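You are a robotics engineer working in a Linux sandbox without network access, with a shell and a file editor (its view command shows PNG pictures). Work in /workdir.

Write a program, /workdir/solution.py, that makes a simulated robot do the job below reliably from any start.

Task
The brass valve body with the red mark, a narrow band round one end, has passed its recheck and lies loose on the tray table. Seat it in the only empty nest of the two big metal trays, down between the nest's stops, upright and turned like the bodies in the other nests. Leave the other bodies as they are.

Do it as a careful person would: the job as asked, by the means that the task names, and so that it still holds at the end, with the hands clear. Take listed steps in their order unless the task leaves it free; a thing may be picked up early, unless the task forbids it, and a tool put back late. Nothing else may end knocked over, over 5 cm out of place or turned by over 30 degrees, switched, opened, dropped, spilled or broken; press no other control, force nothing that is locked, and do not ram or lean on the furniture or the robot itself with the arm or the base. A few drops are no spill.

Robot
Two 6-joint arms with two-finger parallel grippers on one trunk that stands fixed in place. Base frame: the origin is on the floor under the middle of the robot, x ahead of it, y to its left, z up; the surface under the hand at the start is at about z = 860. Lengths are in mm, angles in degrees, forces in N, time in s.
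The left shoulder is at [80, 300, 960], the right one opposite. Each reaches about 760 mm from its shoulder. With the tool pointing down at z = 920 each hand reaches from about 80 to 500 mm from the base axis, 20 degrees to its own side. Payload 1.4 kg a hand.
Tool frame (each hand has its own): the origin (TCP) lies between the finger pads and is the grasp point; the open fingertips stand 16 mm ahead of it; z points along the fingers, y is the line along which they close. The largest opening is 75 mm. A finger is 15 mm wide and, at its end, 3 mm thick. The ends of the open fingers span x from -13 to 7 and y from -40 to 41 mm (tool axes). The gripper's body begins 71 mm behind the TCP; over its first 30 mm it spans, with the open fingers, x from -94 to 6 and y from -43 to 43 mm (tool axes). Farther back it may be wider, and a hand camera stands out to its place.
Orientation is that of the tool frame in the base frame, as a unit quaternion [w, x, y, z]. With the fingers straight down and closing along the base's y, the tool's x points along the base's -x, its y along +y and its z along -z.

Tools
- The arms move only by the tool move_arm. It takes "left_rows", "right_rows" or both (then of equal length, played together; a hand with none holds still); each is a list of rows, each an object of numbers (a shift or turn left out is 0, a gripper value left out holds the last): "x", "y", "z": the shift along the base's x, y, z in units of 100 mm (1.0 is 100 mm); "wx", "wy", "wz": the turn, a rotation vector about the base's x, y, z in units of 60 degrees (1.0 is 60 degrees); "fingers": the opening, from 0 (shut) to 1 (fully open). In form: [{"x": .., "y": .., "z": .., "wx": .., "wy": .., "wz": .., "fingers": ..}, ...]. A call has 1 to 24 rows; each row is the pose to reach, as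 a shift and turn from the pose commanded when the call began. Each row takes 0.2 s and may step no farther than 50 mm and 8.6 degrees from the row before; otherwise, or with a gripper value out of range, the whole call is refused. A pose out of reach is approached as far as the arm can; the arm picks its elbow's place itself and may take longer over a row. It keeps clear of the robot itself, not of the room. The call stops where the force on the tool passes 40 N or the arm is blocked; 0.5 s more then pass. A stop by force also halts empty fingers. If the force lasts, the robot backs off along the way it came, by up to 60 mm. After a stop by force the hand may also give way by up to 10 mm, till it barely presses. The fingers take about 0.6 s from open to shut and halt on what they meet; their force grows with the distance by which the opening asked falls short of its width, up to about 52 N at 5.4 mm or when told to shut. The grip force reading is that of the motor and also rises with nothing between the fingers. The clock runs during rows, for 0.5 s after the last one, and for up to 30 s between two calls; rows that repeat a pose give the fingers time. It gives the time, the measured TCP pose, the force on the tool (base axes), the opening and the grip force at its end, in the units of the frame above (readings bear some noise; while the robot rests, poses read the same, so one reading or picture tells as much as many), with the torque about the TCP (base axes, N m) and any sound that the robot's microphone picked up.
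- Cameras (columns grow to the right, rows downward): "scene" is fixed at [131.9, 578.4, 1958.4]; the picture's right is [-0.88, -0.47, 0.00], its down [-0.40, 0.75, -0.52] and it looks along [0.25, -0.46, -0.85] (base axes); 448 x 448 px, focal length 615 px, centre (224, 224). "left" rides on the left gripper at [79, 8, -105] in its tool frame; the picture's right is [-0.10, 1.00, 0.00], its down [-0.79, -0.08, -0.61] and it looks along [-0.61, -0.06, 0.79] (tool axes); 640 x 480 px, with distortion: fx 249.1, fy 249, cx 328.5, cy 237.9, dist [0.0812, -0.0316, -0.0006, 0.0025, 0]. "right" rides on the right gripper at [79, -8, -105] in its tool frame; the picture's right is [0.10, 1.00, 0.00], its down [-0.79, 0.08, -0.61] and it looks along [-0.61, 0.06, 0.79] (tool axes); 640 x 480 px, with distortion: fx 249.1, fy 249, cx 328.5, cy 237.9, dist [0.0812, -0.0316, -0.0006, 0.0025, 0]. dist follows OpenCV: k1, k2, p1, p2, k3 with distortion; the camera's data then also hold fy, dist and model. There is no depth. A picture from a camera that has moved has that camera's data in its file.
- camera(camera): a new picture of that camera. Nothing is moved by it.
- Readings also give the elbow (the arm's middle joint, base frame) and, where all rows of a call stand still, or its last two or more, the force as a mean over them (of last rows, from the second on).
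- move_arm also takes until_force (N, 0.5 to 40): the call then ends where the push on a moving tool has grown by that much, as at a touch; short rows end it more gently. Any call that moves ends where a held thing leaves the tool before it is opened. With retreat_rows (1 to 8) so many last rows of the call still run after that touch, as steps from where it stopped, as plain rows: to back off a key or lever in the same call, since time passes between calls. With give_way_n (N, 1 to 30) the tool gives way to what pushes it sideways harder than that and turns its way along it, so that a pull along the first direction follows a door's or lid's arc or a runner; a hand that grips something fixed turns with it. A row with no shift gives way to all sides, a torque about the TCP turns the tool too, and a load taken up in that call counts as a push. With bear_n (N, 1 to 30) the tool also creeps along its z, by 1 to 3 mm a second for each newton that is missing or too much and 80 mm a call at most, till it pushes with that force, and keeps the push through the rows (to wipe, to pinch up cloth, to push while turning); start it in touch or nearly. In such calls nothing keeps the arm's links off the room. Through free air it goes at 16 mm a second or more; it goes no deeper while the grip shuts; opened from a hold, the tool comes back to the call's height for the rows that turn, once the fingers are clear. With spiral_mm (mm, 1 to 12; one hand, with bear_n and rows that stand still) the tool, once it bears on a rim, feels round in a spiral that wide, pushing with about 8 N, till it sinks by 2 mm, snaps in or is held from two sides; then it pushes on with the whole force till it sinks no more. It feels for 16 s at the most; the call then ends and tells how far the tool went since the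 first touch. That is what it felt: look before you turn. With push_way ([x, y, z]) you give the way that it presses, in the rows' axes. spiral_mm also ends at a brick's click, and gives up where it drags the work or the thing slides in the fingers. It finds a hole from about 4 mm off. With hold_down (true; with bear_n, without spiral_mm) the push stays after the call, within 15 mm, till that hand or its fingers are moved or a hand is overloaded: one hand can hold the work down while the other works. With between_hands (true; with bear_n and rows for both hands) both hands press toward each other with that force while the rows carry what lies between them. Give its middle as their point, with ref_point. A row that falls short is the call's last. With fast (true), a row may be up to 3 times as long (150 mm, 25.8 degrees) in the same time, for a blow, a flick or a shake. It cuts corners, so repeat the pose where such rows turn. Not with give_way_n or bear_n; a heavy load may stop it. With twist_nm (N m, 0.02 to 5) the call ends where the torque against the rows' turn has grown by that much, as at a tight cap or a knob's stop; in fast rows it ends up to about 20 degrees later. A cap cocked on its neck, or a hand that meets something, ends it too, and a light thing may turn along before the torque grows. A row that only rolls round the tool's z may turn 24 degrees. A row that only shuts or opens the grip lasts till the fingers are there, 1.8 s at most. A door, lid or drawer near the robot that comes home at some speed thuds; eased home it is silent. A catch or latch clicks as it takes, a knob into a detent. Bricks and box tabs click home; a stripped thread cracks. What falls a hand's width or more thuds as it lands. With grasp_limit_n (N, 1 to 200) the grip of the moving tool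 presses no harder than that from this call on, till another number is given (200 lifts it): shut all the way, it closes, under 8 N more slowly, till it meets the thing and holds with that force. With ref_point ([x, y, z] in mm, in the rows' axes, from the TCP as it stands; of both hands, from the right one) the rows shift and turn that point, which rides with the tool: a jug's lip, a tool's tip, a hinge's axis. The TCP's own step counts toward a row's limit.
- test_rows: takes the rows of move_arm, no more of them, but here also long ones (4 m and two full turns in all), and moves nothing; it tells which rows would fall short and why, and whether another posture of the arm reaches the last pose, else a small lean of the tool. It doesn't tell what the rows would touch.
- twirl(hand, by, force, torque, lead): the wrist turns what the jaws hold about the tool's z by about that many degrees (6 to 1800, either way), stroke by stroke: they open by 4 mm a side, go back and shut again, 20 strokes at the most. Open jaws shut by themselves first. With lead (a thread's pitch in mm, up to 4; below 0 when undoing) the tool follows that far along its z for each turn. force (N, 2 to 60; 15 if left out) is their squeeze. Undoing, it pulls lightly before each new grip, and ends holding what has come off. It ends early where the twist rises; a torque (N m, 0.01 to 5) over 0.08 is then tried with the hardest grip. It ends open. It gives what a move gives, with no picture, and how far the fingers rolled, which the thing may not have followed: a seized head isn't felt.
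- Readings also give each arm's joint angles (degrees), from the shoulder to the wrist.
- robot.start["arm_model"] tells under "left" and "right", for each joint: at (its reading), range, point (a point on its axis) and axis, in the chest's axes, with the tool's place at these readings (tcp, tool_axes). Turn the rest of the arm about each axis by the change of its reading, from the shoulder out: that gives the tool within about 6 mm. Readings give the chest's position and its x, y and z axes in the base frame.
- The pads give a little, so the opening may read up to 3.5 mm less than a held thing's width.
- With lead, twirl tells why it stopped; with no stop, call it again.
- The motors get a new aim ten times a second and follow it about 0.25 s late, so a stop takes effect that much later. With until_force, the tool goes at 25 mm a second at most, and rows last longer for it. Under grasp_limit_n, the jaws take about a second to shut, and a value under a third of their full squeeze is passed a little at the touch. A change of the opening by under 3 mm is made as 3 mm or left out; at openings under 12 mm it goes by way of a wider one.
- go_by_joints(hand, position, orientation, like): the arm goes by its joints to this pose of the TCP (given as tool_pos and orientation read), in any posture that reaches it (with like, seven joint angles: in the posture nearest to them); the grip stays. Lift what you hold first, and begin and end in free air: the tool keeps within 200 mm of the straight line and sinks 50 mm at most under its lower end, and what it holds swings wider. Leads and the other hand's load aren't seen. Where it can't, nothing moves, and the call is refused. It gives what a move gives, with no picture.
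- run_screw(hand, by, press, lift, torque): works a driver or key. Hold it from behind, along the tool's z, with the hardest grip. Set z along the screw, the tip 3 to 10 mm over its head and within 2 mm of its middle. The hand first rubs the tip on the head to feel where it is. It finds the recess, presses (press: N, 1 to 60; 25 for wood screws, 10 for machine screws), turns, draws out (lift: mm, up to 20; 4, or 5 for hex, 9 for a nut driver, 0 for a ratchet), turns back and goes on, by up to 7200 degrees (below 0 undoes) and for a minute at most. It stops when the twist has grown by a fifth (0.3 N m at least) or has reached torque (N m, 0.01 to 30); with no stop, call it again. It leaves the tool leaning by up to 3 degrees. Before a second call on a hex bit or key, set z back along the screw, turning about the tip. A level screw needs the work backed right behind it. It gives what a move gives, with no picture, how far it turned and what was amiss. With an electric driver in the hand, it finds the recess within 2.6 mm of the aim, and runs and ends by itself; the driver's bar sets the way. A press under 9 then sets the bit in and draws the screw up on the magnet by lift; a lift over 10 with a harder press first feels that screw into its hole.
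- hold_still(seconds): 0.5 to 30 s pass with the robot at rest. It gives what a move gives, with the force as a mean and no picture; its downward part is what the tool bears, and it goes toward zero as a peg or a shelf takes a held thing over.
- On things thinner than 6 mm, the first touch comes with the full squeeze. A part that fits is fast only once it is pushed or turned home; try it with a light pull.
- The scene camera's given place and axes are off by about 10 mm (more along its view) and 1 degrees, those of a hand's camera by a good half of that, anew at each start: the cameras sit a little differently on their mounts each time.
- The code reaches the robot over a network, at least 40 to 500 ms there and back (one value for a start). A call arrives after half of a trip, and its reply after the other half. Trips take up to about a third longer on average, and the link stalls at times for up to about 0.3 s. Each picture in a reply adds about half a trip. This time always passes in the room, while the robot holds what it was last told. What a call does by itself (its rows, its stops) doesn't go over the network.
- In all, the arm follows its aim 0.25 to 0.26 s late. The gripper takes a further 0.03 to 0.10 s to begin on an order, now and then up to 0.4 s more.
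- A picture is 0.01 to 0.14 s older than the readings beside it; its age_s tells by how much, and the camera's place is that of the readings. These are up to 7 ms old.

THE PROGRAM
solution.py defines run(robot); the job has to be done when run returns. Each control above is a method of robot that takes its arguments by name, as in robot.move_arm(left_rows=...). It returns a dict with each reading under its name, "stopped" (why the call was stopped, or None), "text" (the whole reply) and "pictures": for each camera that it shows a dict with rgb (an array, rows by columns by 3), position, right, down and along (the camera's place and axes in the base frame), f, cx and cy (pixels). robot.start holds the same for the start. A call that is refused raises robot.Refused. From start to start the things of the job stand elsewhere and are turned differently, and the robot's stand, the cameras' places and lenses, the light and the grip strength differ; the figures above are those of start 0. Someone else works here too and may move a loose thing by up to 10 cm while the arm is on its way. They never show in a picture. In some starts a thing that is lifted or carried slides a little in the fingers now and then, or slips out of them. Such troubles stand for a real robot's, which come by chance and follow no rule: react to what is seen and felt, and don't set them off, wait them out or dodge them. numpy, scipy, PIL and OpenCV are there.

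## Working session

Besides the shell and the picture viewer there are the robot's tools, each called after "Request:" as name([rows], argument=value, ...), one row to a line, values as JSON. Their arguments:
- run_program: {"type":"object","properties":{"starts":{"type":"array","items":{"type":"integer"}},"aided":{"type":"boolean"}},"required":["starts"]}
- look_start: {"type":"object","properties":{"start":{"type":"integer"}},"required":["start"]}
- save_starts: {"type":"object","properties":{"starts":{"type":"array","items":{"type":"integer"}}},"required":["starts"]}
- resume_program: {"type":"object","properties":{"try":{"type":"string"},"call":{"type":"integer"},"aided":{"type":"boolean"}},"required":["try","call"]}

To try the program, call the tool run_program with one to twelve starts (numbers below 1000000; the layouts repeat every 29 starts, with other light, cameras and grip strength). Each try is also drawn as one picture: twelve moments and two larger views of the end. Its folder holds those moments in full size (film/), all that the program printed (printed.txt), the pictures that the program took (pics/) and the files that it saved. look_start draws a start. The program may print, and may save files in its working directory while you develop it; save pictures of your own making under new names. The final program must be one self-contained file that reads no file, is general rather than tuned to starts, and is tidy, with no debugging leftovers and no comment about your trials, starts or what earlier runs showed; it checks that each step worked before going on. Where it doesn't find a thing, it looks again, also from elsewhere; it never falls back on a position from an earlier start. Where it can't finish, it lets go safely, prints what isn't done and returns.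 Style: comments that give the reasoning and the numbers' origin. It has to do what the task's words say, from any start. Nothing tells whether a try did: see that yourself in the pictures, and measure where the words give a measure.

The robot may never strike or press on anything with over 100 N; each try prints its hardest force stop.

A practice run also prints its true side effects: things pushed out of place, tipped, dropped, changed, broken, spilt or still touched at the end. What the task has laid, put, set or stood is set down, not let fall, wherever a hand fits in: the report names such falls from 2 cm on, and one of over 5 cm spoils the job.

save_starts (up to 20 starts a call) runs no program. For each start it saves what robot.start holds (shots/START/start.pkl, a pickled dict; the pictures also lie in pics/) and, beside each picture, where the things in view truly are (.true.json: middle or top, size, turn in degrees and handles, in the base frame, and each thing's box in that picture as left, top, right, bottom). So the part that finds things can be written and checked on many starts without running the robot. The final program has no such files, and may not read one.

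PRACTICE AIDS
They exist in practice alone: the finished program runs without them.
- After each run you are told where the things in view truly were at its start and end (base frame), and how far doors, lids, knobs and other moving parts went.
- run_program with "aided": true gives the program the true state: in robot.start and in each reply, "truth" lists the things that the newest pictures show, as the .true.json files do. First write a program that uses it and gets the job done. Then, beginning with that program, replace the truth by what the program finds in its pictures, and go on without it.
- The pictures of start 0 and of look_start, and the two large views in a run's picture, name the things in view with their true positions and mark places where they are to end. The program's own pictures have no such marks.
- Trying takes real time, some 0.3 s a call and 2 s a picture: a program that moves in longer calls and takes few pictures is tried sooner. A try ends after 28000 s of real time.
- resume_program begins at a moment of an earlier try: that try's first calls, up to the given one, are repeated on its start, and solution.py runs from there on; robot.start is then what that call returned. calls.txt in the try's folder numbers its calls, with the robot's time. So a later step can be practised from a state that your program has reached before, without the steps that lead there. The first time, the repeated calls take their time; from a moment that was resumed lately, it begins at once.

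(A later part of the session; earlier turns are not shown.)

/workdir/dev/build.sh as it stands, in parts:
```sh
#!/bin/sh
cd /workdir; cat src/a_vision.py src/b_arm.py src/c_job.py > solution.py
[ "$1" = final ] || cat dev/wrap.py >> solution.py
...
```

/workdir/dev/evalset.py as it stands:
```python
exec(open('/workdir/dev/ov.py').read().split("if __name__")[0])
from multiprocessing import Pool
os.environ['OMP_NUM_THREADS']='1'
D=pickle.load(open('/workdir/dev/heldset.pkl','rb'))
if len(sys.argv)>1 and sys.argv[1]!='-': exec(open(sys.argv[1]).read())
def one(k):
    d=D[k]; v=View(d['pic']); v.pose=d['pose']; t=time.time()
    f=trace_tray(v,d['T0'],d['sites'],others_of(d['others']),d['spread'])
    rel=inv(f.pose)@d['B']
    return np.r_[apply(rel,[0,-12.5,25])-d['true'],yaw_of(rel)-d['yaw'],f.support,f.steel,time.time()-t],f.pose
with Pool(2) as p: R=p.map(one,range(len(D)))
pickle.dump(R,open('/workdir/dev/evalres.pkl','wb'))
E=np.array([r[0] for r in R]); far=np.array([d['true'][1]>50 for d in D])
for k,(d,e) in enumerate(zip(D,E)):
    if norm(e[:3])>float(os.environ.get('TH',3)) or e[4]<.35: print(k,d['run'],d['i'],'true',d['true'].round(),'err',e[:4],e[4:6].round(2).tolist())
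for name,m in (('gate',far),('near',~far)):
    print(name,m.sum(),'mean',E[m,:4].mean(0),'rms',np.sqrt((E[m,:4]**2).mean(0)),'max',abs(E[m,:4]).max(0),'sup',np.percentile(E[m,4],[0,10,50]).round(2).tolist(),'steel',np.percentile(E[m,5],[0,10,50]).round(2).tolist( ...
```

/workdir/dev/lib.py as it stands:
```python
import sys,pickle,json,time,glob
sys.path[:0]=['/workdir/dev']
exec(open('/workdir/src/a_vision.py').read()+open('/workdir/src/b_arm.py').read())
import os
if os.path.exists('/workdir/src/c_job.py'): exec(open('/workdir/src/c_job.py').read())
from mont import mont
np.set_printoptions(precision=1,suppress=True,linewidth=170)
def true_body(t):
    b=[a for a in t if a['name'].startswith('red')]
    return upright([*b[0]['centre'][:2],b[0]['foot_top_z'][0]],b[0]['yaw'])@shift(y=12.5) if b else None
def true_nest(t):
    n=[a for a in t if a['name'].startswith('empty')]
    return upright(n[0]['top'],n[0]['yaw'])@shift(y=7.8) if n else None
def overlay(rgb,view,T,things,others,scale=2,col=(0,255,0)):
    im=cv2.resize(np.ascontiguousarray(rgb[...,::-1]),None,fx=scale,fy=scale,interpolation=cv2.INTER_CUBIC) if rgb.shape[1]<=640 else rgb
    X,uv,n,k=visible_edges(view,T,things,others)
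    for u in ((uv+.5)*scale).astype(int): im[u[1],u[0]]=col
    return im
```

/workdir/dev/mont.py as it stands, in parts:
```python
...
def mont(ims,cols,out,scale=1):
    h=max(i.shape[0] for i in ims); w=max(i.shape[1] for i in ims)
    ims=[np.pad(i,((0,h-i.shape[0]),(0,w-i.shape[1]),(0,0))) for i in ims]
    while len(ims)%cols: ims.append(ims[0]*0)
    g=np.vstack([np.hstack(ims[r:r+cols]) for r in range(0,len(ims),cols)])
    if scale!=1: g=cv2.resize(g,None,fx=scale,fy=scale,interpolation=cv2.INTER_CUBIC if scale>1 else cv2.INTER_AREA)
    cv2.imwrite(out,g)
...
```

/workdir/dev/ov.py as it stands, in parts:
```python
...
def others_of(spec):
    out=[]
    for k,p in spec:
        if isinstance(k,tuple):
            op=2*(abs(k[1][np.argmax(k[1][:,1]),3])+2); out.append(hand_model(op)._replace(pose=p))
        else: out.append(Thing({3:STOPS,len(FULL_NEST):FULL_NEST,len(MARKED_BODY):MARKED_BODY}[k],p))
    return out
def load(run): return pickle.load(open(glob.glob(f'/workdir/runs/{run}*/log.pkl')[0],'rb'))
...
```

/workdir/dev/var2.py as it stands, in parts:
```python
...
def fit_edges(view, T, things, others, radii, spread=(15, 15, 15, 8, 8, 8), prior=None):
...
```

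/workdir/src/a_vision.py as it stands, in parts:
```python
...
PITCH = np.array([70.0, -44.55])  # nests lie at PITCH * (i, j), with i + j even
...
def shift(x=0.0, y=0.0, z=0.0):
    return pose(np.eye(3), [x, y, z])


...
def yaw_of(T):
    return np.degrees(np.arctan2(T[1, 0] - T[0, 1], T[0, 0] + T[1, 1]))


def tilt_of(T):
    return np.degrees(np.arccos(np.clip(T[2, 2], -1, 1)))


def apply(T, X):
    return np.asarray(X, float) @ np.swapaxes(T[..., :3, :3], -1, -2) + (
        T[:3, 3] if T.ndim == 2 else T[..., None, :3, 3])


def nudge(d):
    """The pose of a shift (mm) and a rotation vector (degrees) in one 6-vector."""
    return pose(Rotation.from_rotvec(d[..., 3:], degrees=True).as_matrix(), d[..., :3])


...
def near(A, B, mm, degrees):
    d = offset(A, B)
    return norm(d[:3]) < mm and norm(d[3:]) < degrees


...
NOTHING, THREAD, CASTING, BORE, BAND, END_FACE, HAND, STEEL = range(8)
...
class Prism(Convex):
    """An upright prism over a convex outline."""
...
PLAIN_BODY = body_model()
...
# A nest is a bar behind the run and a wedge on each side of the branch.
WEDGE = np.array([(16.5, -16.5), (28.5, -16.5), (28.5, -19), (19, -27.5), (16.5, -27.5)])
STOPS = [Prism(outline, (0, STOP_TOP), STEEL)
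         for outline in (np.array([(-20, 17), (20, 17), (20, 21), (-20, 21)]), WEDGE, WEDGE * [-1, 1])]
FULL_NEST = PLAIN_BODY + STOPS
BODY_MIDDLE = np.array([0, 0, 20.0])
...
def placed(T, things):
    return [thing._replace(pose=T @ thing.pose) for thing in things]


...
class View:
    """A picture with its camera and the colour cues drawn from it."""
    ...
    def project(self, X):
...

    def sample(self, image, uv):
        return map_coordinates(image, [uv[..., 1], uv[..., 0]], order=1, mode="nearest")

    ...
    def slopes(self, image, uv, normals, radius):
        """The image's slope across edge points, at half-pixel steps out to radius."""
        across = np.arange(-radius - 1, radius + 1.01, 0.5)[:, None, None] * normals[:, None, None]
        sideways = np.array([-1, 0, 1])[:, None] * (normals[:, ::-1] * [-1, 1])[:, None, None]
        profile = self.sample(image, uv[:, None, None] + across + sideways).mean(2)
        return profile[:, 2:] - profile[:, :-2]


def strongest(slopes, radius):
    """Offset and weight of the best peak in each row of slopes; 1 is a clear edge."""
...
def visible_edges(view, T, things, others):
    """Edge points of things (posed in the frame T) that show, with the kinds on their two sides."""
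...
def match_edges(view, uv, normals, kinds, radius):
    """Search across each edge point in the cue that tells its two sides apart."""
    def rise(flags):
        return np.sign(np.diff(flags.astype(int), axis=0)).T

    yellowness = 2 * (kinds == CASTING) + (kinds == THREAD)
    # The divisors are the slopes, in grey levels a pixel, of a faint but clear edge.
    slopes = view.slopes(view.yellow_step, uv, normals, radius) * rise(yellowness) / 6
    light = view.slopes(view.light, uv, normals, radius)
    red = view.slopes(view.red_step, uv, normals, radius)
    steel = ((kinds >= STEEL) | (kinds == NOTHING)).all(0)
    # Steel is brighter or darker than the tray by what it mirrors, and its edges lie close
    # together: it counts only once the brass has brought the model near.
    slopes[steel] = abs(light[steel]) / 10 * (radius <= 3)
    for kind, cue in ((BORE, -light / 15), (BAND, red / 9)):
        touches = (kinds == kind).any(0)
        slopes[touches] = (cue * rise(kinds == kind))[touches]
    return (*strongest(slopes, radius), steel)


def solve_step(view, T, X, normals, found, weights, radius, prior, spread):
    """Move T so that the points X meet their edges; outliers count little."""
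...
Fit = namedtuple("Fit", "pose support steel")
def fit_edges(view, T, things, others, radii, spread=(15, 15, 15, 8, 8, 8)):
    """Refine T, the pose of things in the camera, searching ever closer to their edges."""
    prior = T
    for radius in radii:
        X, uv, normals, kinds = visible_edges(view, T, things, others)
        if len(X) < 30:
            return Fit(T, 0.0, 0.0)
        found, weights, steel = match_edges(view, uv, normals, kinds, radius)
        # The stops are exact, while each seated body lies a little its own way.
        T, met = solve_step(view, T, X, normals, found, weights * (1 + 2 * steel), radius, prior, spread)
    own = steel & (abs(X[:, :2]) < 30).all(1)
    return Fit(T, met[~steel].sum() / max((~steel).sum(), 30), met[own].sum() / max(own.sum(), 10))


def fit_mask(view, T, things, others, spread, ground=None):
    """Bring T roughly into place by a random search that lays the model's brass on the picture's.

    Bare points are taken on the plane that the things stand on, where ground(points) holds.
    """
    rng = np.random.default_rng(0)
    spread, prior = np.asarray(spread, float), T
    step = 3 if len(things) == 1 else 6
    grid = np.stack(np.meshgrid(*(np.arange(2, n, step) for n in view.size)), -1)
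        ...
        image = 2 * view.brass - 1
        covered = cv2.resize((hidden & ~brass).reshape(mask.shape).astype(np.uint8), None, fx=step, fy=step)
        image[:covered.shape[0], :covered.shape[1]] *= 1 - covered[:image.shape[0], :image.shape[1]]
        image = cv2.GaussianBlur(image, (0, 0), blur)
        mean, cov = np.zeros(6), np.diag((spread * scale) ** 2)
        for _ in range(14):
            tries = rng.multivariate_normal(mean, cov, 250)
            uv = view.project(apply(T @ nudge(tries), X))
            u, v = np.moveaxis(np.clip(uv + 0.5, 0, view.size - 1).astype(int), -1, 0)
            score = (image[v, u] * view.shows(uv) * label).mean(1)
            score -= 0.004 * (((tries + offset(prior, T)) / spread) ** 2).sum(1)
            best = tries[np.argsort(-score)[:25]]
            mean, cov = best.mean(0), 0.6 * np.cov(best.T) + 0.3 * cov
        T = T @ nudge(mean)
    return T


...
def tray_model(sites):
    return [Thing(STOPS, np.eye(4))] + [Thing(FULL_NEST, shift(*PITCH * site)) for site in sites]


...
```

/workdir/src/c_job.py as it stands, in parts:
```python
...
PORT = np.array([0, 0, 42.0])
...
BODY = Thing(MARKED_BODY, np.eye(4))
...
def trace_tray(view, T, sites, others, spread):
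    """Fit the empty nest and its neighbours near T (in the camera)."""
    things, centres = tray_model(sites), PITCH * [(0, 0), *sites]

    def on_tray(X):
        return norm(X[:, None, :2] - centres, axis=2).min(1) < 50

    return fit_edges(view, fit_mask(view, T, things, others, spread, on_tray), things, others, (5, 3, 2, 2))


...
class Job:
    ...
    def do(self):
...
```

View /workdir/dev/a.png

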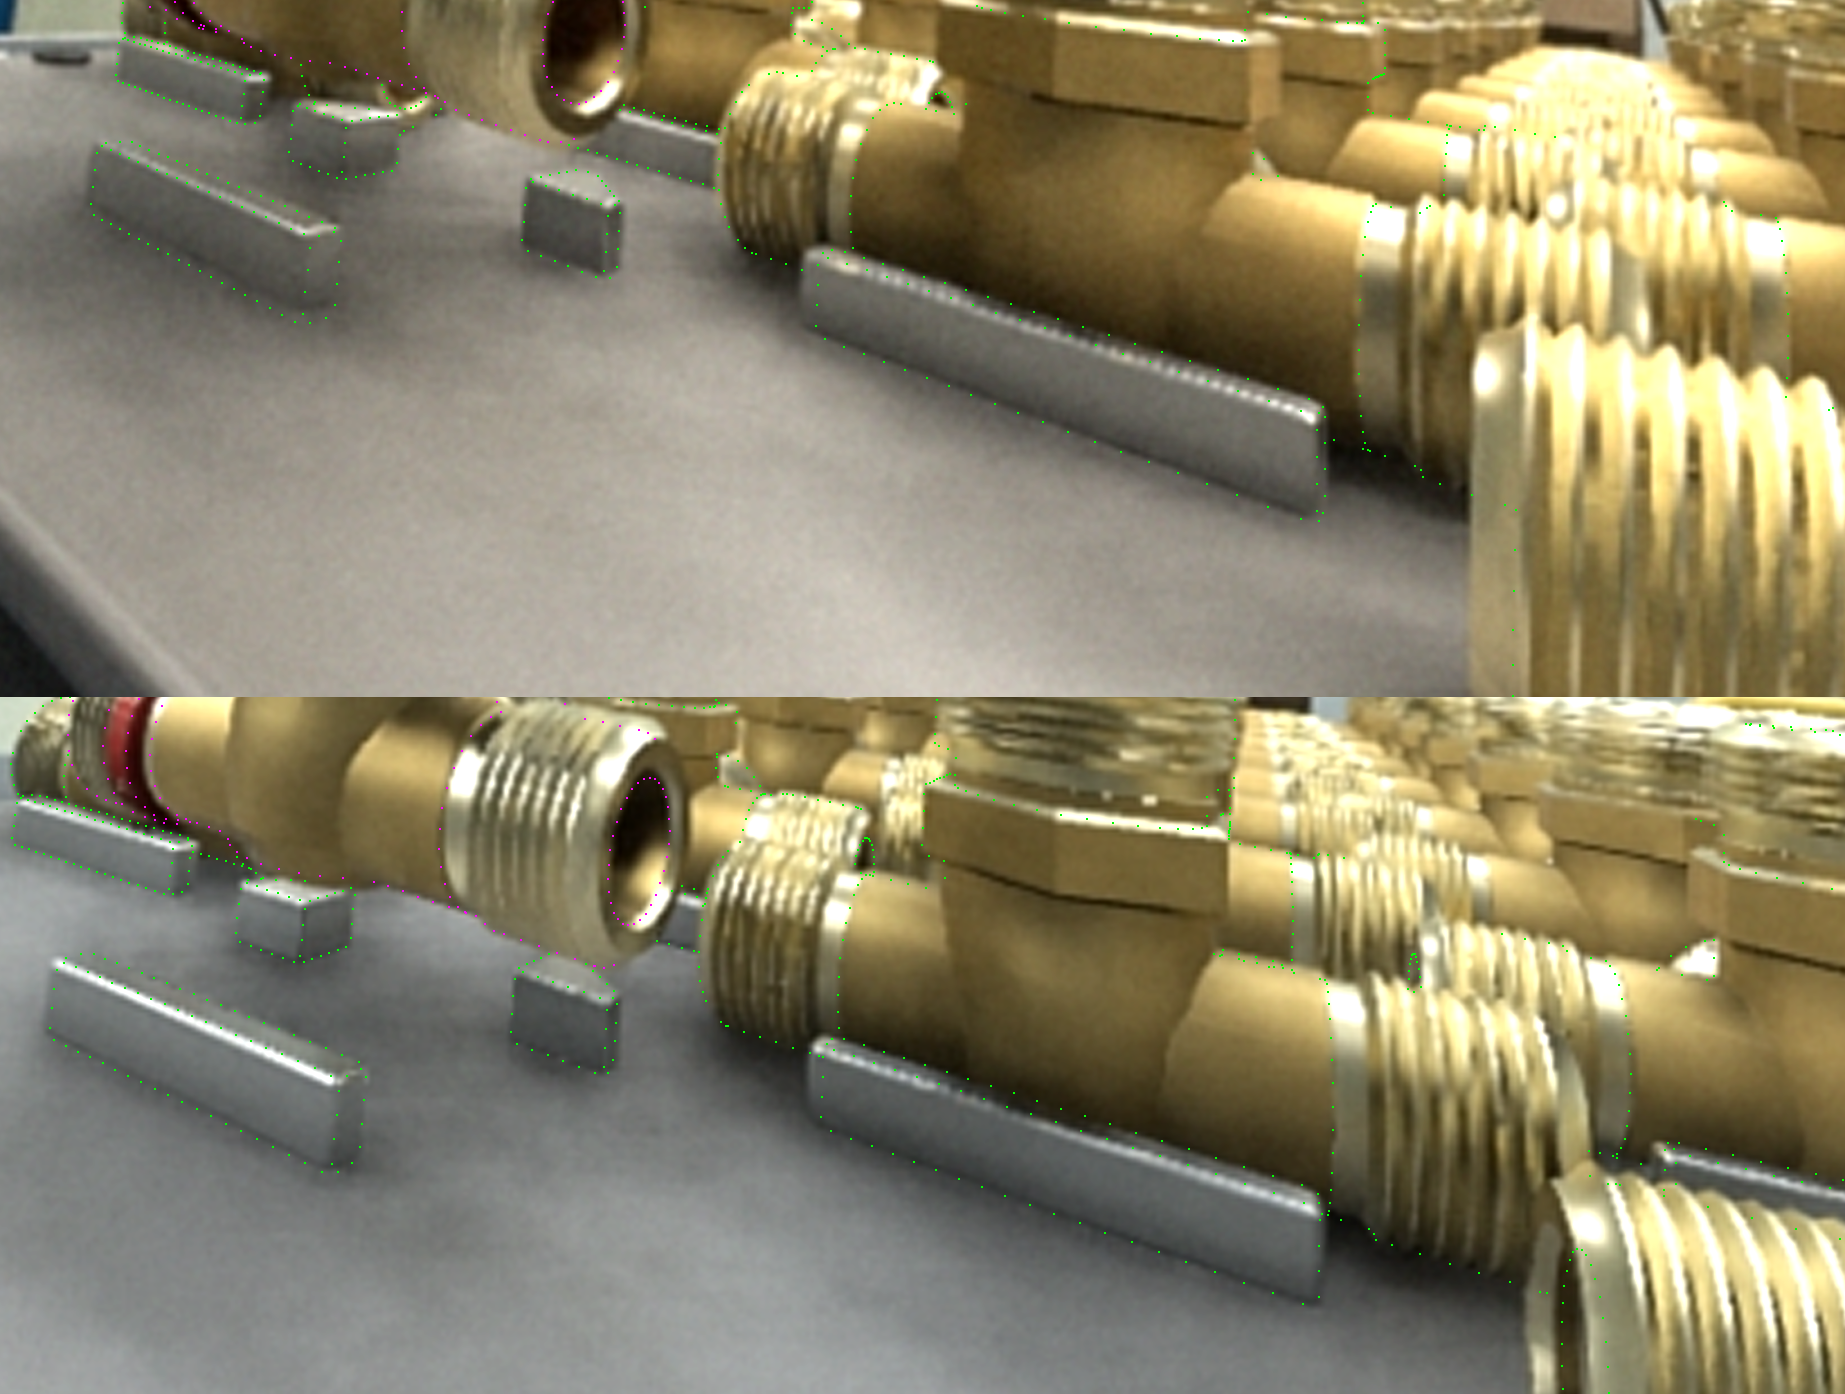

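```bash
cd /workdir; cat > dev/t19.py <<'EOF'
exec(open('/workdir/dev/ov.py').read().split("if __name__")[0])
exec(open('/workdir/dev/var2.py').read())
from multiprocessing import Pool
D=pickle.load(open('/workdir/dev/heldset.pkl','rb')); R=pickle.load(open('/workdir/dev/evalres.pkl','rb'))
K=[k for k,d in enumerate(D) if d['true'][1]<50 and k not in (23,24,25,54,63)]
V={}
for k in K:
    V[k]=View(D[k]['pic']); V[k].pose=D[k]['pose']
def err(d,N,B):
    rel=inv(N)@B
    e=apply(rel,[0,-12.5,25])-d['true']; v=apply(rel,PORT)-inv(N)[:3,3]; v=v[:2]/norm(v[:2])
    return np.r_[e[:2]@v, e[1]*v[0]-e[0]*v[1], e[2], yaw_of(rel)-d['yaw'],np.degrees(np.arctan2(v[1],v[0]))]
base=dict(top=8,y0=17,y1=21,hl=20,wx=0,wy=0,py=44.55,ridge=0,SW=3,P=2,low=0)
_me=match_edges
def me(view, uv, normals, kinds, radius):
    found,w,steel=_me(view, uv, normals, kinds, radius)
    if CUR['ridge']:
        both=(kinds>=STEEL).all(0)
        light = view.slopes(view.light, uv[both], normals[both], radius+.5)
        r=(light[:,:-2]-light[:,2:])/10*(radius<=3)
        f,ww=strongest(r,radius)
        found[both],w[both]=f,ww*(CUR['ridge']==1)
    return found,w,steel
match_edges=me
def ev(p):
    global CUR
    c=CUR={**base,**p}
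    os.environ['SW']=str(c['SW']); os.environ['P']=str(c['P'])
    W=WEDGE+[c['wx'],c['wy']]
    STOPS[:] = [Prism(o, (c['low'], c['top']), STEEL) for o in (np.array([(-c['hl'], c['y0']), (c['hl'], c['y0']), (c['hl'], c['y1']), (-c['hl'], c['y1'])]), W, W * [-1, 1])]
    FULL_NEST[:] = PLAIN_BODY + STOPS; PITCH[1]=-c['py']
    out=[]
    for k in K:
        d=D[k]; f=fit_edges(V[k],R[k][1],tray_model(d['sites']),others_of(d['others']),(3,2,2,2))
        out.append(np.r_[err(d,f.pose,d['B']),f.support,f.steel])
    o=np.array(out); ob=abs(o[:,4]+90)>25
    return f"{p} obl({ob.sum()}) {o[ob,:4].mean(0)} sd {o[ob,:2].std(0)} front {o[~ob,:4].mean(0)} sd {o[~ob,:2].std(0)} sup {o[:,5].mean():.3f} steel {o[:,6].mean():.3f}"
with Pool(2) as p:
    for s in p.imap(ev,eval(sys.argv[1])): print(s)
EOF
export OMP_NUM_THREADS=1; python3 dev/t19.py "[{},dict(ridge=1),dict(ridge=2),dict(top=7.4),dict(y1=20.3),dict(y1=21.7),dict(hl=19.4),dict(hl=20.6),dict(wx=.6),dict(wx=-.6),dict(wy=.7),dict(wy=-.7),dict(py=45.2),dict(py=43.9),dict(SW=1.5),dict(SW=8)]"
```

```text
{} obl(34) [ 1.6  0.4  0.2 -0.5] sd [1.2 0.8] front [-0.   0.5  0.3 -0.3] sd [0.5 0.5] sup 0.497 steel 0.724
{'ridge': 1} obl(33) [ 1.4  0.3  0.2 -0.4] sd [1.1 0.8] front [-0.3  0.3  0.4 -0.2] sd [0.5 0.4] sup 0.490 steel 0.786
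{'ridge': 2} obl(34) [ 1.5  0.4  0.1 -0.5] sd [1.1 0.7] front [-0.1  0.5  0.3 -0.3] sd [0.5 0.4] sup 0.499 steel 0.481
{'top': 7.4} obl(34) [ 1.4  0.3  0.1 -0.4] sd [1.2 0.8] front [-0.2  0.5  0.3 -0.3] sd [0.5 0.5] sup 0.459 steel 0.743
{'y1': 20.3} obl(34) [ 1.8  0.3  0.2 -0.4] sd [1.2 0.7] front [ 0.   0.5  0.4 -0.4] sd [0.5 0.5] sup 0.481 steel 0.706
{'y1': 21.7} obl(34) [ 1.4  0.5  0.1 -0.5] sd [1.2 0.8] front [-0.2  0.4  0.2 -0.3] sd [0.5 0.5] sup 0.508 steel 0.714
{'hl': 19.4} obl(33) [ 1.7  0.4  0.2 -0.5] sd [1.2 0.9] front [-0.   0.5  0.3 -0.3] sd [0.4 0.5] sup 0.486 steel 0.704
{'hl': 20.6} obl(34) [ 1.4  0.3  0.2 -0.4] sd [1.2 0.7] front [-0.1  0.3  0.3 -0.2] sd [0.5 0.4] sup 0.502 steel 0.744
{'wx': 0.6} obl(34) [ 1.4  0.4  0.2 -0.4] sd [1.2 0.8] front [-0.2  0.6  0.3 -0.4] sd [0.5 0.4] sup 0.498 steel 0.700
{'wx': -0.6} obl(34) [ 1.6  0.4  0.2 -0.5] sd [1.2 0.8] front [ 0.   0.7  0.3 -0.4] sd [0.5 0.6] sup 0.494 steel 0.677
{'wy': 0.7} obl(34) [ 1.5  0.4  0.2 -0.5] sd [1.2 0.9] front [-0.1  0.5  0.3 -0.3] sd [0.5 0.5] sup 0.497 steel 0.726
{'wy': -0.7} obl(34) [ 1.6  0.3  0.2 -0.5] sd [1.2 0.7] front [-0.1  0.5  0.3 -0.3] sd [0.5 0.4] sup 0.496 steel 0.708
{'py': 45.2} obl(34) [ 1.8  0.4  0.1 -0.5] sd [1.3 0.7] front [ 0.3  0.4  0.2 -0.3] sd [0.5 0.4] sup 0.495 steel 0.724
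{'py': 43.9} obl(34) [ 1.4  0.4  0.2 -0.4] sd [1.1 0.9] front [-0.4  0.5  0.3 -0.3] sd [0.6 0.5] sup 0.488 steel 0.713
{'SW': 1.5} obl(34) [ 1.5  0.4  0.2 -0.5] sd [1.2 0.8] front [-0.1  0.5  0.3 -0.3] sd [0.5 0.5] sup 0.505 steel 0.714
{'SW': 8} obl(34) [ 1.8  0.3  0.2 -0.4] sd [1.3 0.8] front [ 0.2  0.5  0.2 -0.3] sd [0.5 0.5] sup 0.477 steel 0.733
```

```bash
cd /workdir; python3 - <<'EOF'
import re
s=open('dev/t19.py').read()
s=s.replace("        f,ww=strongest(r,radius)\n","        if CUR['ridge']>=3: r=np.maximum(r,abs(light[:,1:-1])/10*(radius<=3))\n        f,ww=strongest(r,radius)\n").replace("ww*(CUR['ridge']==1)","ww*(CUR['ridge']!=2)")
s=s.replace("both=(kinds>=STEEL).all(0)","both=(kinds>=STEEL).all(0) if CUR['ridge']<4 else steel")
open('dev/t19.py','w').write(s)
EOF
export OMP_NUM_THREADS=1; python3 dev/t19.py "[dict(ridge=3),dict(ridge=4),dict(ridge=3,hl=20.5,y1=21.3),dict(ridge=1,hl=20.5,y1=21.3),dict(ridge=3,hl=20.5,y1=21.3,low=.5),dict(ridge=3,hl=20.5,y1=21.3,py=44.3),dict(ridge=3,hl=20.5,y1=21.3,SW=2),dict(ridge=3,hl=20.5,y1=21.3,P=0)]"
```

```text
{'ridge': 3} obl(34) [ 1.5  0.3  0.3 -0.4] sd [1.2 0.8] front [-0.2  0.4  0.4 -0.3] sd [0.5 0.5] sup 0.495 steel 0.768
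{'ridge': 4} obl(34) [ 1.5  0.3  0.3 -0.4] sd [1.2 0.8] front [-0.2  0.5  0.4 -0.3] sd [0.5 0.5] sup 0.495 steel 0.761
{'ridge': 3, 'hl': 20.5, 'y1': 21.3} obl(34) [ 1.2  0.3  0.3 -0.4] sd [1.2 0.8] front [-0.3  0.3  0.4 -0.3] sd [0.5 0.4] sup 0.505 steel 0.789
{'ridge': 1, 'hl': 20.5, 'y1': 21.3} obl(34) [ 1.1  0.3  0.2 -0.4] sd [1.1 0.7] front [-0.4  0.3  0.4 -0.2] sd [0.5 0.4] sup 0.504 steel 0.801
{'ridge': 3, 'hl': 20.5, 'y1': 21.3, 'low': 0.5} obl(34) [ 1.3  0.3  0.4 -0.4] sd [1.1 0.7] front [-0.2  0.3  0.5 -0.2] sd [0.6 0.4] sup 0.471 steel 0.802
{'ridge': 3, 'hl': 20.5, 'y1': 21.3, 'py': 44.3} obl(34) [ 1.1  0.3  0.2 -0.3] sd [1.2 0.8] front [-0.4  0.3  0.4 -0.3] sd [0.6 0.5] sup 0.502 steel 0.785
{'ridge': 3, 'hl': 20.5, 'y1': 21.3, 'SW': 2} obl(34) [ 1.2  0.3  0.2 -0.4] sd [1.2 0.8] front [-0.3  0.3  0.4 -0.3] sd [0.5 0.4] sup 0.510 steel 0.786
{'ridge': 3, 'hl': 20.5, 'y1': 21.3, 'P': 0} obl(34) [ 1.2  0.3  0.3 -0.4] sd [1.1 0.7] front [-0.3  0.3  0.4 -0.3] sd [0.6 0.4] sup 0.502 steel 0.789
```

```bash
cd /workdir; python3 - <<'EOF'
s=open('src/a_vision.py').read()
s=s.replace("""         for outline in (np.array([(-20, 17), (20, 17), (20, 21), (-20, 21)]), WEDGE, WEDGE * [-1, 1])]""","""         for outline in (BAR, WEDGE, WEDGE * [-1, 1])]""")
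s=s.replace("""WEDGE = np.array([(16.5""","""BAR = np.array([(-20.5, 17), (20.5, 17), (20.5, 21.3), (-20.5, 21.3)])
WEDGE = np.array([(16.5""")
old=s[s.index("    light = view.slopes(view.light, uv, normals, radius)\n"):s.index("    for kind, cue in ((BORE")]
new='''    red = view.slopes(view.red_step, uv, normals, radius)
    wider = view.slopes(view.light, uv, normals, radius + 0.5)
    light, ridge = wider[:, 1:-1], wider[:, :-2] - wider[:, 2:]
    steel = ((kinds >= STEEL) | (kinds == NOTHING)).all(0)
    # Steel is brighter or darker than the tray by what it mirrors, and its bevels may gleam.
    # Its edges lie close together: it counts only once the model is near.
    gleam = ridge * (kinds >= STEEL).all(0)[:, None]
    slopes[steel] = np.maximum(abs(light), gleam)[steel] / 10 * (radius <= 3)
'''
s=s.replace(old,new)
old=s[s.index("        # The stops are exact, while"):s.index("def fit_mask")]
new='''        # The stops are exact, while each seated body lies a little its own way; close to
        # the camera that makes several pixels.
        trust = np.where(steel, 3, np.minimum(apply(T, X)[:, 2] / T[2, 3], 1) ** 2)
        T, met = solve_step(view, T, X, normals, found, weights * trust, radius, prior, spread)
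    own = steel & (abs(X[:, :2]) < 30).all(1)
    return Fit(T, trust[met & ~steel].sum() / max(trust[~steel].sum(), 30), met[own].sum() / max(own.sum(), 10))


def stop_shifts(view, T, things, others):
    """The two shifts of T, by up to 10 mm, that best lay the stops on edges in the picture."""
    X, _, normals, kinds = visible_edges(view, T, things, others)
    steel = ((kinds >= STEEL) | (kinds == NOTHING)).all(0) & (norm(X[:, :2], axis=1) < 110)
    if steel.sum() < 20:
        return []
    X, normals = apply(T, X[steel]), normals[steel]
    bare = 1 - cv2.dilate(view.brass, np.ones((3, 3)))
    down, right = np.gradient(cv2.GaussianBlur(np.log(view.light), (0, 0), 1.0)) * bare
    span = np.arange(-10, 10.1, 0.5)
    tries = np.stack(np.meshgrid(span, span, span[::4], indexing="ij"), -1)
    u, v = view.pixels(view.project(X + tries[..., None, :]))
    # Capped, so that many faint edges outweigh a few strong ones.
    score = np.minimum(abs(right[v, u] * normals[:, 0] + down[v, u] * normals[:, 1]), 0.04).mean(-1)
    peaks = score == maximum_filter(score, (7, 7, 5))
    return [shift(*d) @ T for d in tries[peaks][np.argsort(-score[peaks])[:2]]]


'''
s=s.replace(old,new)
s=s.replace("""            u, v = np.moveaxis(np.clip(uv + 0.5, 0, view.size - 1).astype(int), -1, 0)
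            score = (image""","""            u, v = view.pixels(uv)
            score = (image""")
s=s.replace("""    def sample(self, image, uv):""","""    def pixels(self, uv):
        return np.moveaxis(np.clip(uv + 0.5, 0, self.size - 1).astype(int), -1, 0)

    def sample(self, image, uv):""")
open('src/a_vision.py','w').write(s)
s=open('src/c_job.py').read()
s=s.replace("""    return fit_edges(view, fit_mask(view, T, things, others, spread, on_tray), things, others, (5, 3, 2, 2))
""","""    # From afar the brass leads to the nest; from among the bodies, only the stops do.
    fits = [fit_edges(view, fit_mask(view, T, things, others, spread, on_tray), things, others, (5, 3, 2, 2))]
    fits += [fit_edges(view, start, things, others, (3, 3, 2, 2), (6, 6, 6, 2, 2, 2))
             for start in stop_shifts(view, T, things, others)]
    return max(fits, key=lambda fit: fit.support + 0.3 * fit.steel)
""")
open('src/c_job.py','w').write(s)
EOF
cat > dev/t20.py <<'EOF'
exec(open('/workdir/dev/ov.py').read().split("if __name__")[0])
from multiprocessing import Pool
D=pickle.load(open('/workdir/dev/heldset.pkl','rb')); R=pickle.load(open('/workdir/dev/evalres.pkl','rb'))
def err(d,N,B):
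    rel=inv(N)@B
    e=apply(rel,[0,-12.5,25])-d['true']; v=apply(rel,PORT)-inv(N)[:3,3]; v=v[:2]/norm(v[:2])
    return np.r_[e[:2]@v, e[1]*v[0]-e[0]*v[1], e[2], yaw_of(rel)-d['yaw'], tilt_of(rel)-d['tilt']]
def one(k):
    d=D[k]; v=View(d['pic']); v.pose=d['pose']; t=time.time()
    oth=others_of(d['others'])[:1]; hand=oth[0].pose
    oth=oth+placed(d['T0'],tray_model(d['sites']))
    T0=d['Bfirst']; jaws=(inv(T0)@hand)[:3,1]
    out=[]
    for yaw in (0,-6,6,-12,12):
        for tip in (0,-10,10):
            S=T0@shift(*PORT)@nudge(np.r_[0,0,0,tip*jaws+[0,0,yaw]])@shift(*-PORT)
            f=fit_edges(v,S,[BODY],oth,(4,3,2,2),(1.5,1.5,1.5,2,2,2))
            out.append((yaw,tip,round(f.support,2),err(d,R[k][1],f.pose)))
    b=max(out,key=lambda o:o[2])
    return f"{k} {d['run'][4:]} stay {out[0][2:]} best {b} t {time.time()-t:.1f}".replace('array','').replace('np.float64',''), b[2]-out[0][2],out[0][3],b[3]
with Pool(2) as p: o=p.map(one,range(len(D)))
for s,g,a,b in o:
    if g>0.025 or abs(a[3:]).max()>3: print(s)
EOF
export OMP_NUM_THREADS=1; TH=4 python3 dev/evalset.py; python3 dev/t20.py
```

```text
22 013_start11 75 true [ 1. 99. 39.] err [ 0.3 -2.7 -3.3  0.5] [0.64, 0.0]
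23 013_start11 80 true [  3. -10.  48.] err [ 0.8 -3.9 -2.5  0.6] [0.61, 0.78]
25 013_start11 93 true [-3. -9. 28.] err [ 0.2 -3.5 -2.6 -0.6] [0.62, 0.98]
54 014_start2 80 true [ -4. -13.  44.] err [ 4.5 -4.5 -0.2  2.3] [0.41, 0.64]
63 014_start22 218 true [-4. -7. 42.] err [-1.4 -6.7 -4.5  7.8] [0.37, 0.81]
gate 26 mean [0.1 0.5 0.8 0.3] rms [1.5 1.5 1.4 0.9] max [3.2 2.8 3.3 3. ] sup [0.37, 0.44, 0.48] steel [0.0, 0.68, 0.83] t 2.94
near 64 mean [ 0.6 -0.4  0.1 -0.1] rms [1.3 1.5 0.9 1.3] max [4.5 6.7 4.5 7.8] sup [0.36, 0.4, 0.52] steel [0.63, 0.69, 0.81] t 3.48
3 start5 stay ((0.5), ([-1.7, -1.3, -0.7,  1.1,  1. ])) best (-6, 0, (0.54), ([-1.2, -2.2, -0.8, -3.9,  1.1])) t 2.2
4 start5 stay ((0.51), ([0. , 0.5, 0.5, 1. , 0.4])) best (-6, 0, (0.55), ([ 0.4, -0.4,  0.4, -3.6,  0.7])) t 2.1
20 start7 stay ((0.59), ([-1.1, -0.2,  0.3, -2. ,  1.5])) best (6, 0, (0.64), ([0.2, 0.5, 0.4, 1.7, 1.1])) t 2.2
22 start11 stay ((0.4), ([-0.5,  0.1,  2.9, -0.1,  2.3])) best (6, 0, (0.47), ([-0.2,  2. ,  3.4,  5.9,  2.6])) t 2.0
23 start11 stay ((0.3), ([0.3, 0.6, 3.6, 0.2, 2.9])) best (-6, 0, (0.38), ([-0. , -1.1,  3.6, -5.5,  3. ])) t 1.9
24 start11 stay ((0.33), ([-0.4,  0.4,  3.6, -0.4,  2.6])) best (6, 0, (0.38), ([-0.2,  2.5,  3.8,  5.7,  2.7])) t 2.0
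25 start11 stay ((0.42), ([ 0.4,  0.1,  3.7, -0.4,  3.8])) best (6, 0, (0.43), ([0.3, 2.1, 3.6, 5.6, 3.7])) t 2.0
33 start14 stay ((0.54), ([ 0.3,  0.9, -0.3,  0.9,  2.1])) best (-6, 0, (0.63), ([ 1.2,  0.1, -0.2, -3.4,  2.4])) t 2.2
53 start2 stay ((0.26), ([ 3.3,  1.8,  1. , 12.4,  1.9])) best (-12, 0, (0.48), ([1.4, 1.4, 0.9, 2. , 2.1])) t 1.8
54 start2 stay ((0.26), ([ 6.5,  1.7,  1.1, 12.4,  1.8])) best (-12, 0, (0.44), ([4.8, 1. , 0.7, 1.6, 1.7])) t 2.1
63 start22 stay ((0.2), ([ 2.2,  1.4, -0.7, 11.3,  0.5])) best (-12, 0, (0.52), ([ 3.9,  0.3, -0.3, -0.9,  0.5])) t 2.7
74 start4 stay ((0.51), ([ 3.5,  1. , -0.6,  2.2,  0.6])) best (-6, 0, (0.59), ([ 2. ,  0.6, -0.2,  0.4,  1.1])) t 1.9
76 start4 stay ((0.65), ([2.9, 1.2, 0.2, 1.6, 1.5])) best (-6, 0, (0.7), ([ 1.6,  1. ,  0.4, -0. ,  1.6])) t 1.9
```

```bash
cd /workdir; sed -n 66,112p runs/013_start11/trace.txt | cut -c1-200; S=3 python3 dev/ov.py 013_start11 $(grep -A3 -B6 "HOLD" runs/013_start11/trace.txt | grep "^  body" | awk '{print $2}' | sed -n 2,5p)
```

```text
  move r [ 327.2 -180.   970. ] [24.1 30. ] err [-1.   1.4  0.7] 0.3 q [ 24. -14. 107.  56.  -2.   2.] drift [-0.1 -0.1 -0.  -0.4 -0.2 -0. ] w 74.9 F [-5.0, -2.7, -2.7] 
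#pic 51 call 31 right ([411.0, -141.0, 885.0], -171.0, 0)
  body 52 score 1.69 sup 0.85 band None moved [-15.   -6.   -0.7  -0.2  -0.6   9.1] at [ 417.6 -154.   859.3] -170.9
  body 53 score 1.68 sup 0.85 band None moved [ 8.4 -8.  -0.8 -0.3 -0.5 -2.8] at [ 417.6 -153.9  859.2] -170.8
  body 54 score 0.0 sup 0.54 band 0.0 moved [  4.3 -22.1  -1.8   0.1   0.7 -32.1] at [ 419.1 -153.   858.2] -80.1
  body 55 score 0.0 sup 0.33 band None moved [16.8 -5.2  1.8 -1.6 -7.6 -4.2] at [ 412.7 -136.   861.8] 43.8
  calib [-0.   0.6 -0.5  0.5  1.7 -1.7] mount [-2.4 -2.6 -0.9 -0.2  0.2  0.3] seen [ 418.3 -154.2  859.8] -171.1 tilt 0.5
PLAN body [ 418.7 -154.3  859.8] -171 right turn 270 lean 52 nest
  move r [ 416.6 -174.2  969.8] [83.9 30. ] err [ 0.2 -0.1 -1.5] 0.3 q [ 13.  16.  76.  77. -30. -66.] drift [-0.1  0.1 -0.3  0.  -0.2 -0.1] w 74.9 F [-4.2, 0.3, -1.1] 
#pic 57 call 33 right ([411.0, -141.0, 885.0], -171.0, 0)
  body 58 score 1.7 sup 0.79 band 0.88 moved [ 4.5  2.2 -0.5 -0.2  0.2 -0.4] at [ 414.6 -157.1  859.3] -171.5
  body 59 score 1.72 sup 0.81 band 0.88 moved [ 4.1 -1.9 -0.4 -0.5  0.1  8.5] at [ 414.5 -157.3  859.6] -171.5
  body 60 score 0.93 sup 0.37 band None moved [ 8.  -5.9 -8.9 -2.6 -7.5 19.6] at [ 417.8 -140.3  851.1] 79.6
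  body 61 score 0.0 sup 0.19 band 0.0 moved [ 0.3  2.1 -0.   0.2 -0.2 -1.7] at [ 420.1 -137.8  860. ] -37.7
  body 62 score 0.0 sup 0.56 band 0.0 moved [-5.8 -7.3 -0.3  0.4 -0.1 -3.4] at [ 414.5 -157.6  859.7] 8.6
  calib [-0.   0.6 -0.5  0.6  1.8 -1.5] mount [-2.4 -2.6 -0.9 -0.2  0.2  0.3] seen [ 413.9 -158.   859.8] -171.6 tilt 0.4
PLAN body [ 413.9 -158.2  859.8] -172 right turn 270 lean 52 nest
  move r [ 414.3 -161.   932.2] [98.4 52. ] err [ 0.6 -0.4  1.5] 0.4 q [  6.  24.  79.  80. -53. -93.] drift [-0.1  0.2 -0.3  0.  -0.3 -0.2] w 74.9 F [-3.3, 0.5, -0.1] 
#pic 64 call 35 right ([411.0, -141.0, 885.0], -171.0, 0)
  body 65 score 1.66 sup 0.75 band 0.98 moved [ 1.6  0.8  0.3 -0.  -0.2 -0.3] at [ 412.4 -159.2  860.1] -171.9
  calib [-0.   0.5 -0.4  0.5  1.8 -1.5] mount [-2.4 -2.6 -0.9 -0.2  0.2  0.3] seen [ 412.4 -159.   860. ] -172.0 tilt 0.2
  move r [ 412.9 -161.8  902.4] [98. 52.] err [2.1 0.1 1. ] 0.5 q [  5.  26.  83.  74. -54. -93.] drift [-0.1  0.1 -0.  -0.  -0.3 -0.2] w 74.9 F [0.4, 0.4, 1.5] 
#pic 67 call 37 right ([411.0, -141.0, 885.0], -171.0, 0)
  body 68 score 1.61 sup 0.68 band 0.96 moved [-0.3 -0.3 -0.1  0.1 -0.2 -0.2] at [ 412.8 -158.7  859.9] -172.1
  calib [-0.   0.5 -0.4  0.4  1.7 -1.5] mount [-2.4 -2.6 -0.9 -0.2  0.2  0.3] seen [ 412.8 -158.4  859.9] -172.1 tilt 0.2
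  fingers 0 26.4 56.7 [ 414.2 -161.6  901.5]
  bear 2.6 [ 413.3 -161.6  902.5] [98.3 -0.  52.3]
  move r [ 413.3 -161.6  924.5] [98.3 52.3] err [-0.6  0.3 -1.3] 0.5 q [  5.  25.  80.  78. -54. -93.] drift [-0.1  0.  -0.1 -0.  -0.3 -0.2] w 26.4 F [1.8, 0.3, -4.6] 
#pic 70 call 41 right ([411.0, -141.0, 906.0], -171.0, 1)
  body 71 score 1.76 sup 0.83 band 0.89 moved [-0.1  0.3  2.1 -0.9 -0.   0.5] at [ 411.5 -157.9  882. ] -171.8
  HOLD [ 0.2  2.6 41.7] [-90.1  -0.5  51.3] in nest 
  move r [519.8 -41.4 941.2] [-0.4 55.1] err [0.  1.1 0.5] 0.7 q [37. 26. 82. 23. 27. 24.] drift [-0.1  0.1 -0.3  0.4 -0.1 -0. ] w 26.4 F [-4.1, -4.9, -3.4] 
#pic 73 call 44 right ([534.0, -38.0, 919.0], 91.0, 1)
  body 74 score 1.55 sup 0.79 band 0.97 moved [-0.2  4.2 -3.2 16.1  0.2  0.6] at [521.3 -40.  896.8] 91.0
  tray 75 sup 0.62 steel 0.0 moved [ 0.4  0.1  2.4  0.4 -0.4 -0.5] sites 13
  calib [ 0.   1.1 -1.   1.   1.3 -2.3] mount [-2.4 -2.6 -0.9 -0.2  0.2  0.3] seen [635.3 -39.9 880.4] 89.9 tilt 0.2
  HOLD [ 0.3 10.9 43.7] [-90.8  -0.2  67.4] in nest [ -0.1 114.2  13.5  12.5   0.5   1.7]
  move r [626.9 -39.7 944.6] [-0.9 64.2] err [1.4 1.  3.1] 0.7 q [31. 42. 62. 14. 27. 17.] drift [-0.   0.2 -0.3  0.6  0.2 -0. ] w 26.4 F [-2.1, -0.9, -2.2] 
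  move r [626.9 -39.7 944.6] [-0.9 64.2] err [-0.3  0.9  1.3] 0.1 q [31. 42. 62. 15. 27. 17.] drift [-0.1  0.2 -0.1  0.4  0.1  0. ] w 26.4 F [-0.5, 0.2, -0.9] 
#pic 78 call 47 right ([643.0, -36.0, 928.0], 89.0, 10)
  body 79 score 1.62 sup 0.7 band 0.9 moved [-0.1  0.4  0.1  0.   0.4 -0.1] at [634.2 -39.4 901.8] 89.8
  tray 80 sup 0.63 steel 0.69 moved [-3.4  1.2  0.3 -0.2  0.   0.3] sites 13
  calib [ 0.   1.2 -1.1  1.   1.3 -2.3] mount [-2.4 -2.6 -0.9 -0.2  0.2  0.3] seen [634.3 -43.1 880.3] 90.3 tilt 0.1
  HOLD [ 0.  10.5 43.6] [-90.6   0.2  67.4] in nest [ 3.9 -0.2 21.1  3.2  0.4 -0.5]
  move r [626.1 -43.1 944.4] [-0.4 64.4] err [-0.8  0.4 -4.3] 0.7 q [31. 41. 63. 14. 26. 17.] drift [-0.1 -0.  -0.   0.2  0.   0. ] w 26.4 F [11.5, 7.1, -2.9] 
  move r [626.1 -43.1 944.4] [-0.4 64.4] err [-0.8  0.6 -2.1] 0.3 q [31. 41. 64. 14. 26. 17.] drift [-0.2 -0.1  0.1 -0.  -0.1  0. ] w 26.4 F [3.5, 2.3, -3.2] 
  move r [626.1 -43.1 944.4] [-0.4 64.4] err [ 0.1 -0.1 -1.5] 0.2 q [31. 41. 64. 14. 26. 17.] drift [-0.2 -0.2  0.1 -0.  -0.1 -0. ] w 26.4 F [3.8, 3.1, -2.0] 
```

View /workdir/dev/a.png

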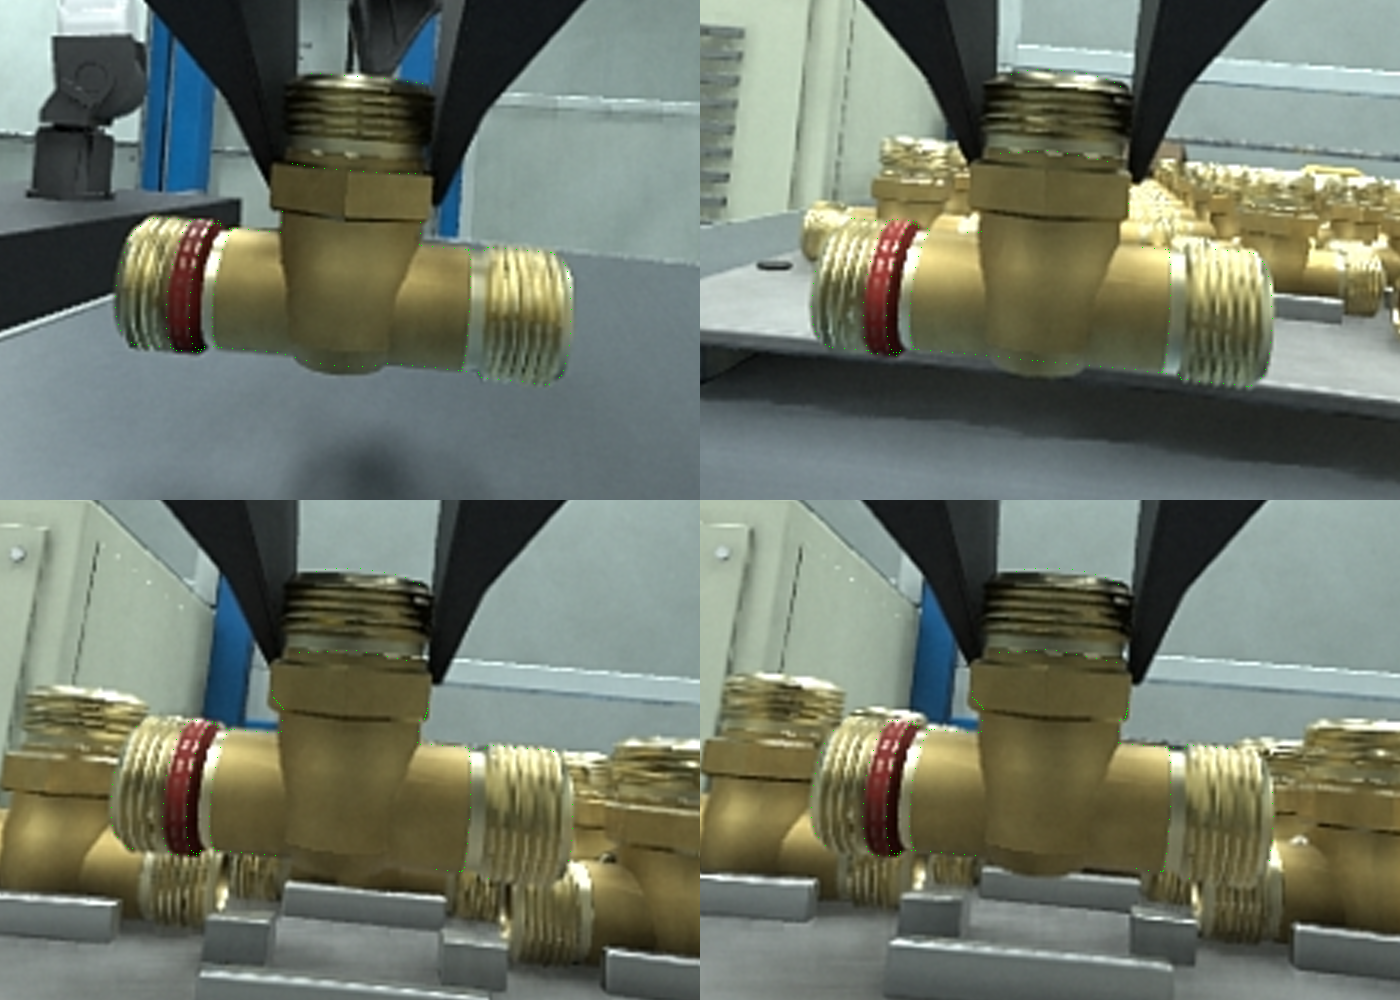

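```bash
cd /workdir; cat > dev/t21.py <<'EOF'
exec(open('/workdir/dev/ov.py').read().split("if __name__")[0])
D=pickle.load(open('/workdir/dev/heldset.pkl','rb'))
d=D[int(sys.argv[1])]; v=View(d['pic']); v.pose=d['pose']; S=4
oth=others_of(d['others'])[:1]+placed(d['T0'],tray_model(d['sites'])); ims=[]
for T in (d['Bfirst'],d['B']):
    T=fit_edges(v,T,[BODY],oth,(4,3,2,2),(1.5,1.5,1.5,2,2,2)).pose
    X,uv,n,k=visible_edges(v,T,[BODY],oth); f,w,st=match_edges(v,uv,n,k,2); ok=(w>0)&(abs(f)<1)
    print(len(X),ok.sum(),st.sum(),inv(T)[:3,3])
    for z in np.unique(X[:,2].round(1)):
        m=X[:,2].round(1)==z
        if m.sum()>8: print('  z',z,m.sum(),ok[m].sum())
    im=cv2.resize(np.ascontiguousarray(d['pic']['rgb'][...,::-1]),None,fx=S,fy=S,interpolation=cv2.INTER_CUBIC)
    for u,o in zip(((uv+.5)*S).astype(int),ok): im[u[1]-1:u[1]+2,u[0]-1:u[0]+2]=(0,255,0) if o else (0,0,255)
    c=(v.project(apply(T,BODY_MIDDLE))*S).astype(int)
    ims.append(im[max(c[1]-300,0):c[1]+300,c[0]-400:c[0]+400][::-1,::-1])
mont(ims,2,'/workdir/dev/a.png')
EOF
python3 dev/t21.py 22
```

```text
219 88 0 [-10.1 134.2  43.4]
  z 0.6 10 1
  z 1.3 15 0
  z 3.0 9 7
  z 21.7 9 2
  z 22.4 16 3
  z 34.9 13 7
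  z 50.6 10 0
221 178 0 [ -8.8 138.2   7.8]
  z 0.1 14 11
  z 0.8 28 19
  z 22.5 9 6
  z 34.9 12 9
  z 50.6 12 9
```

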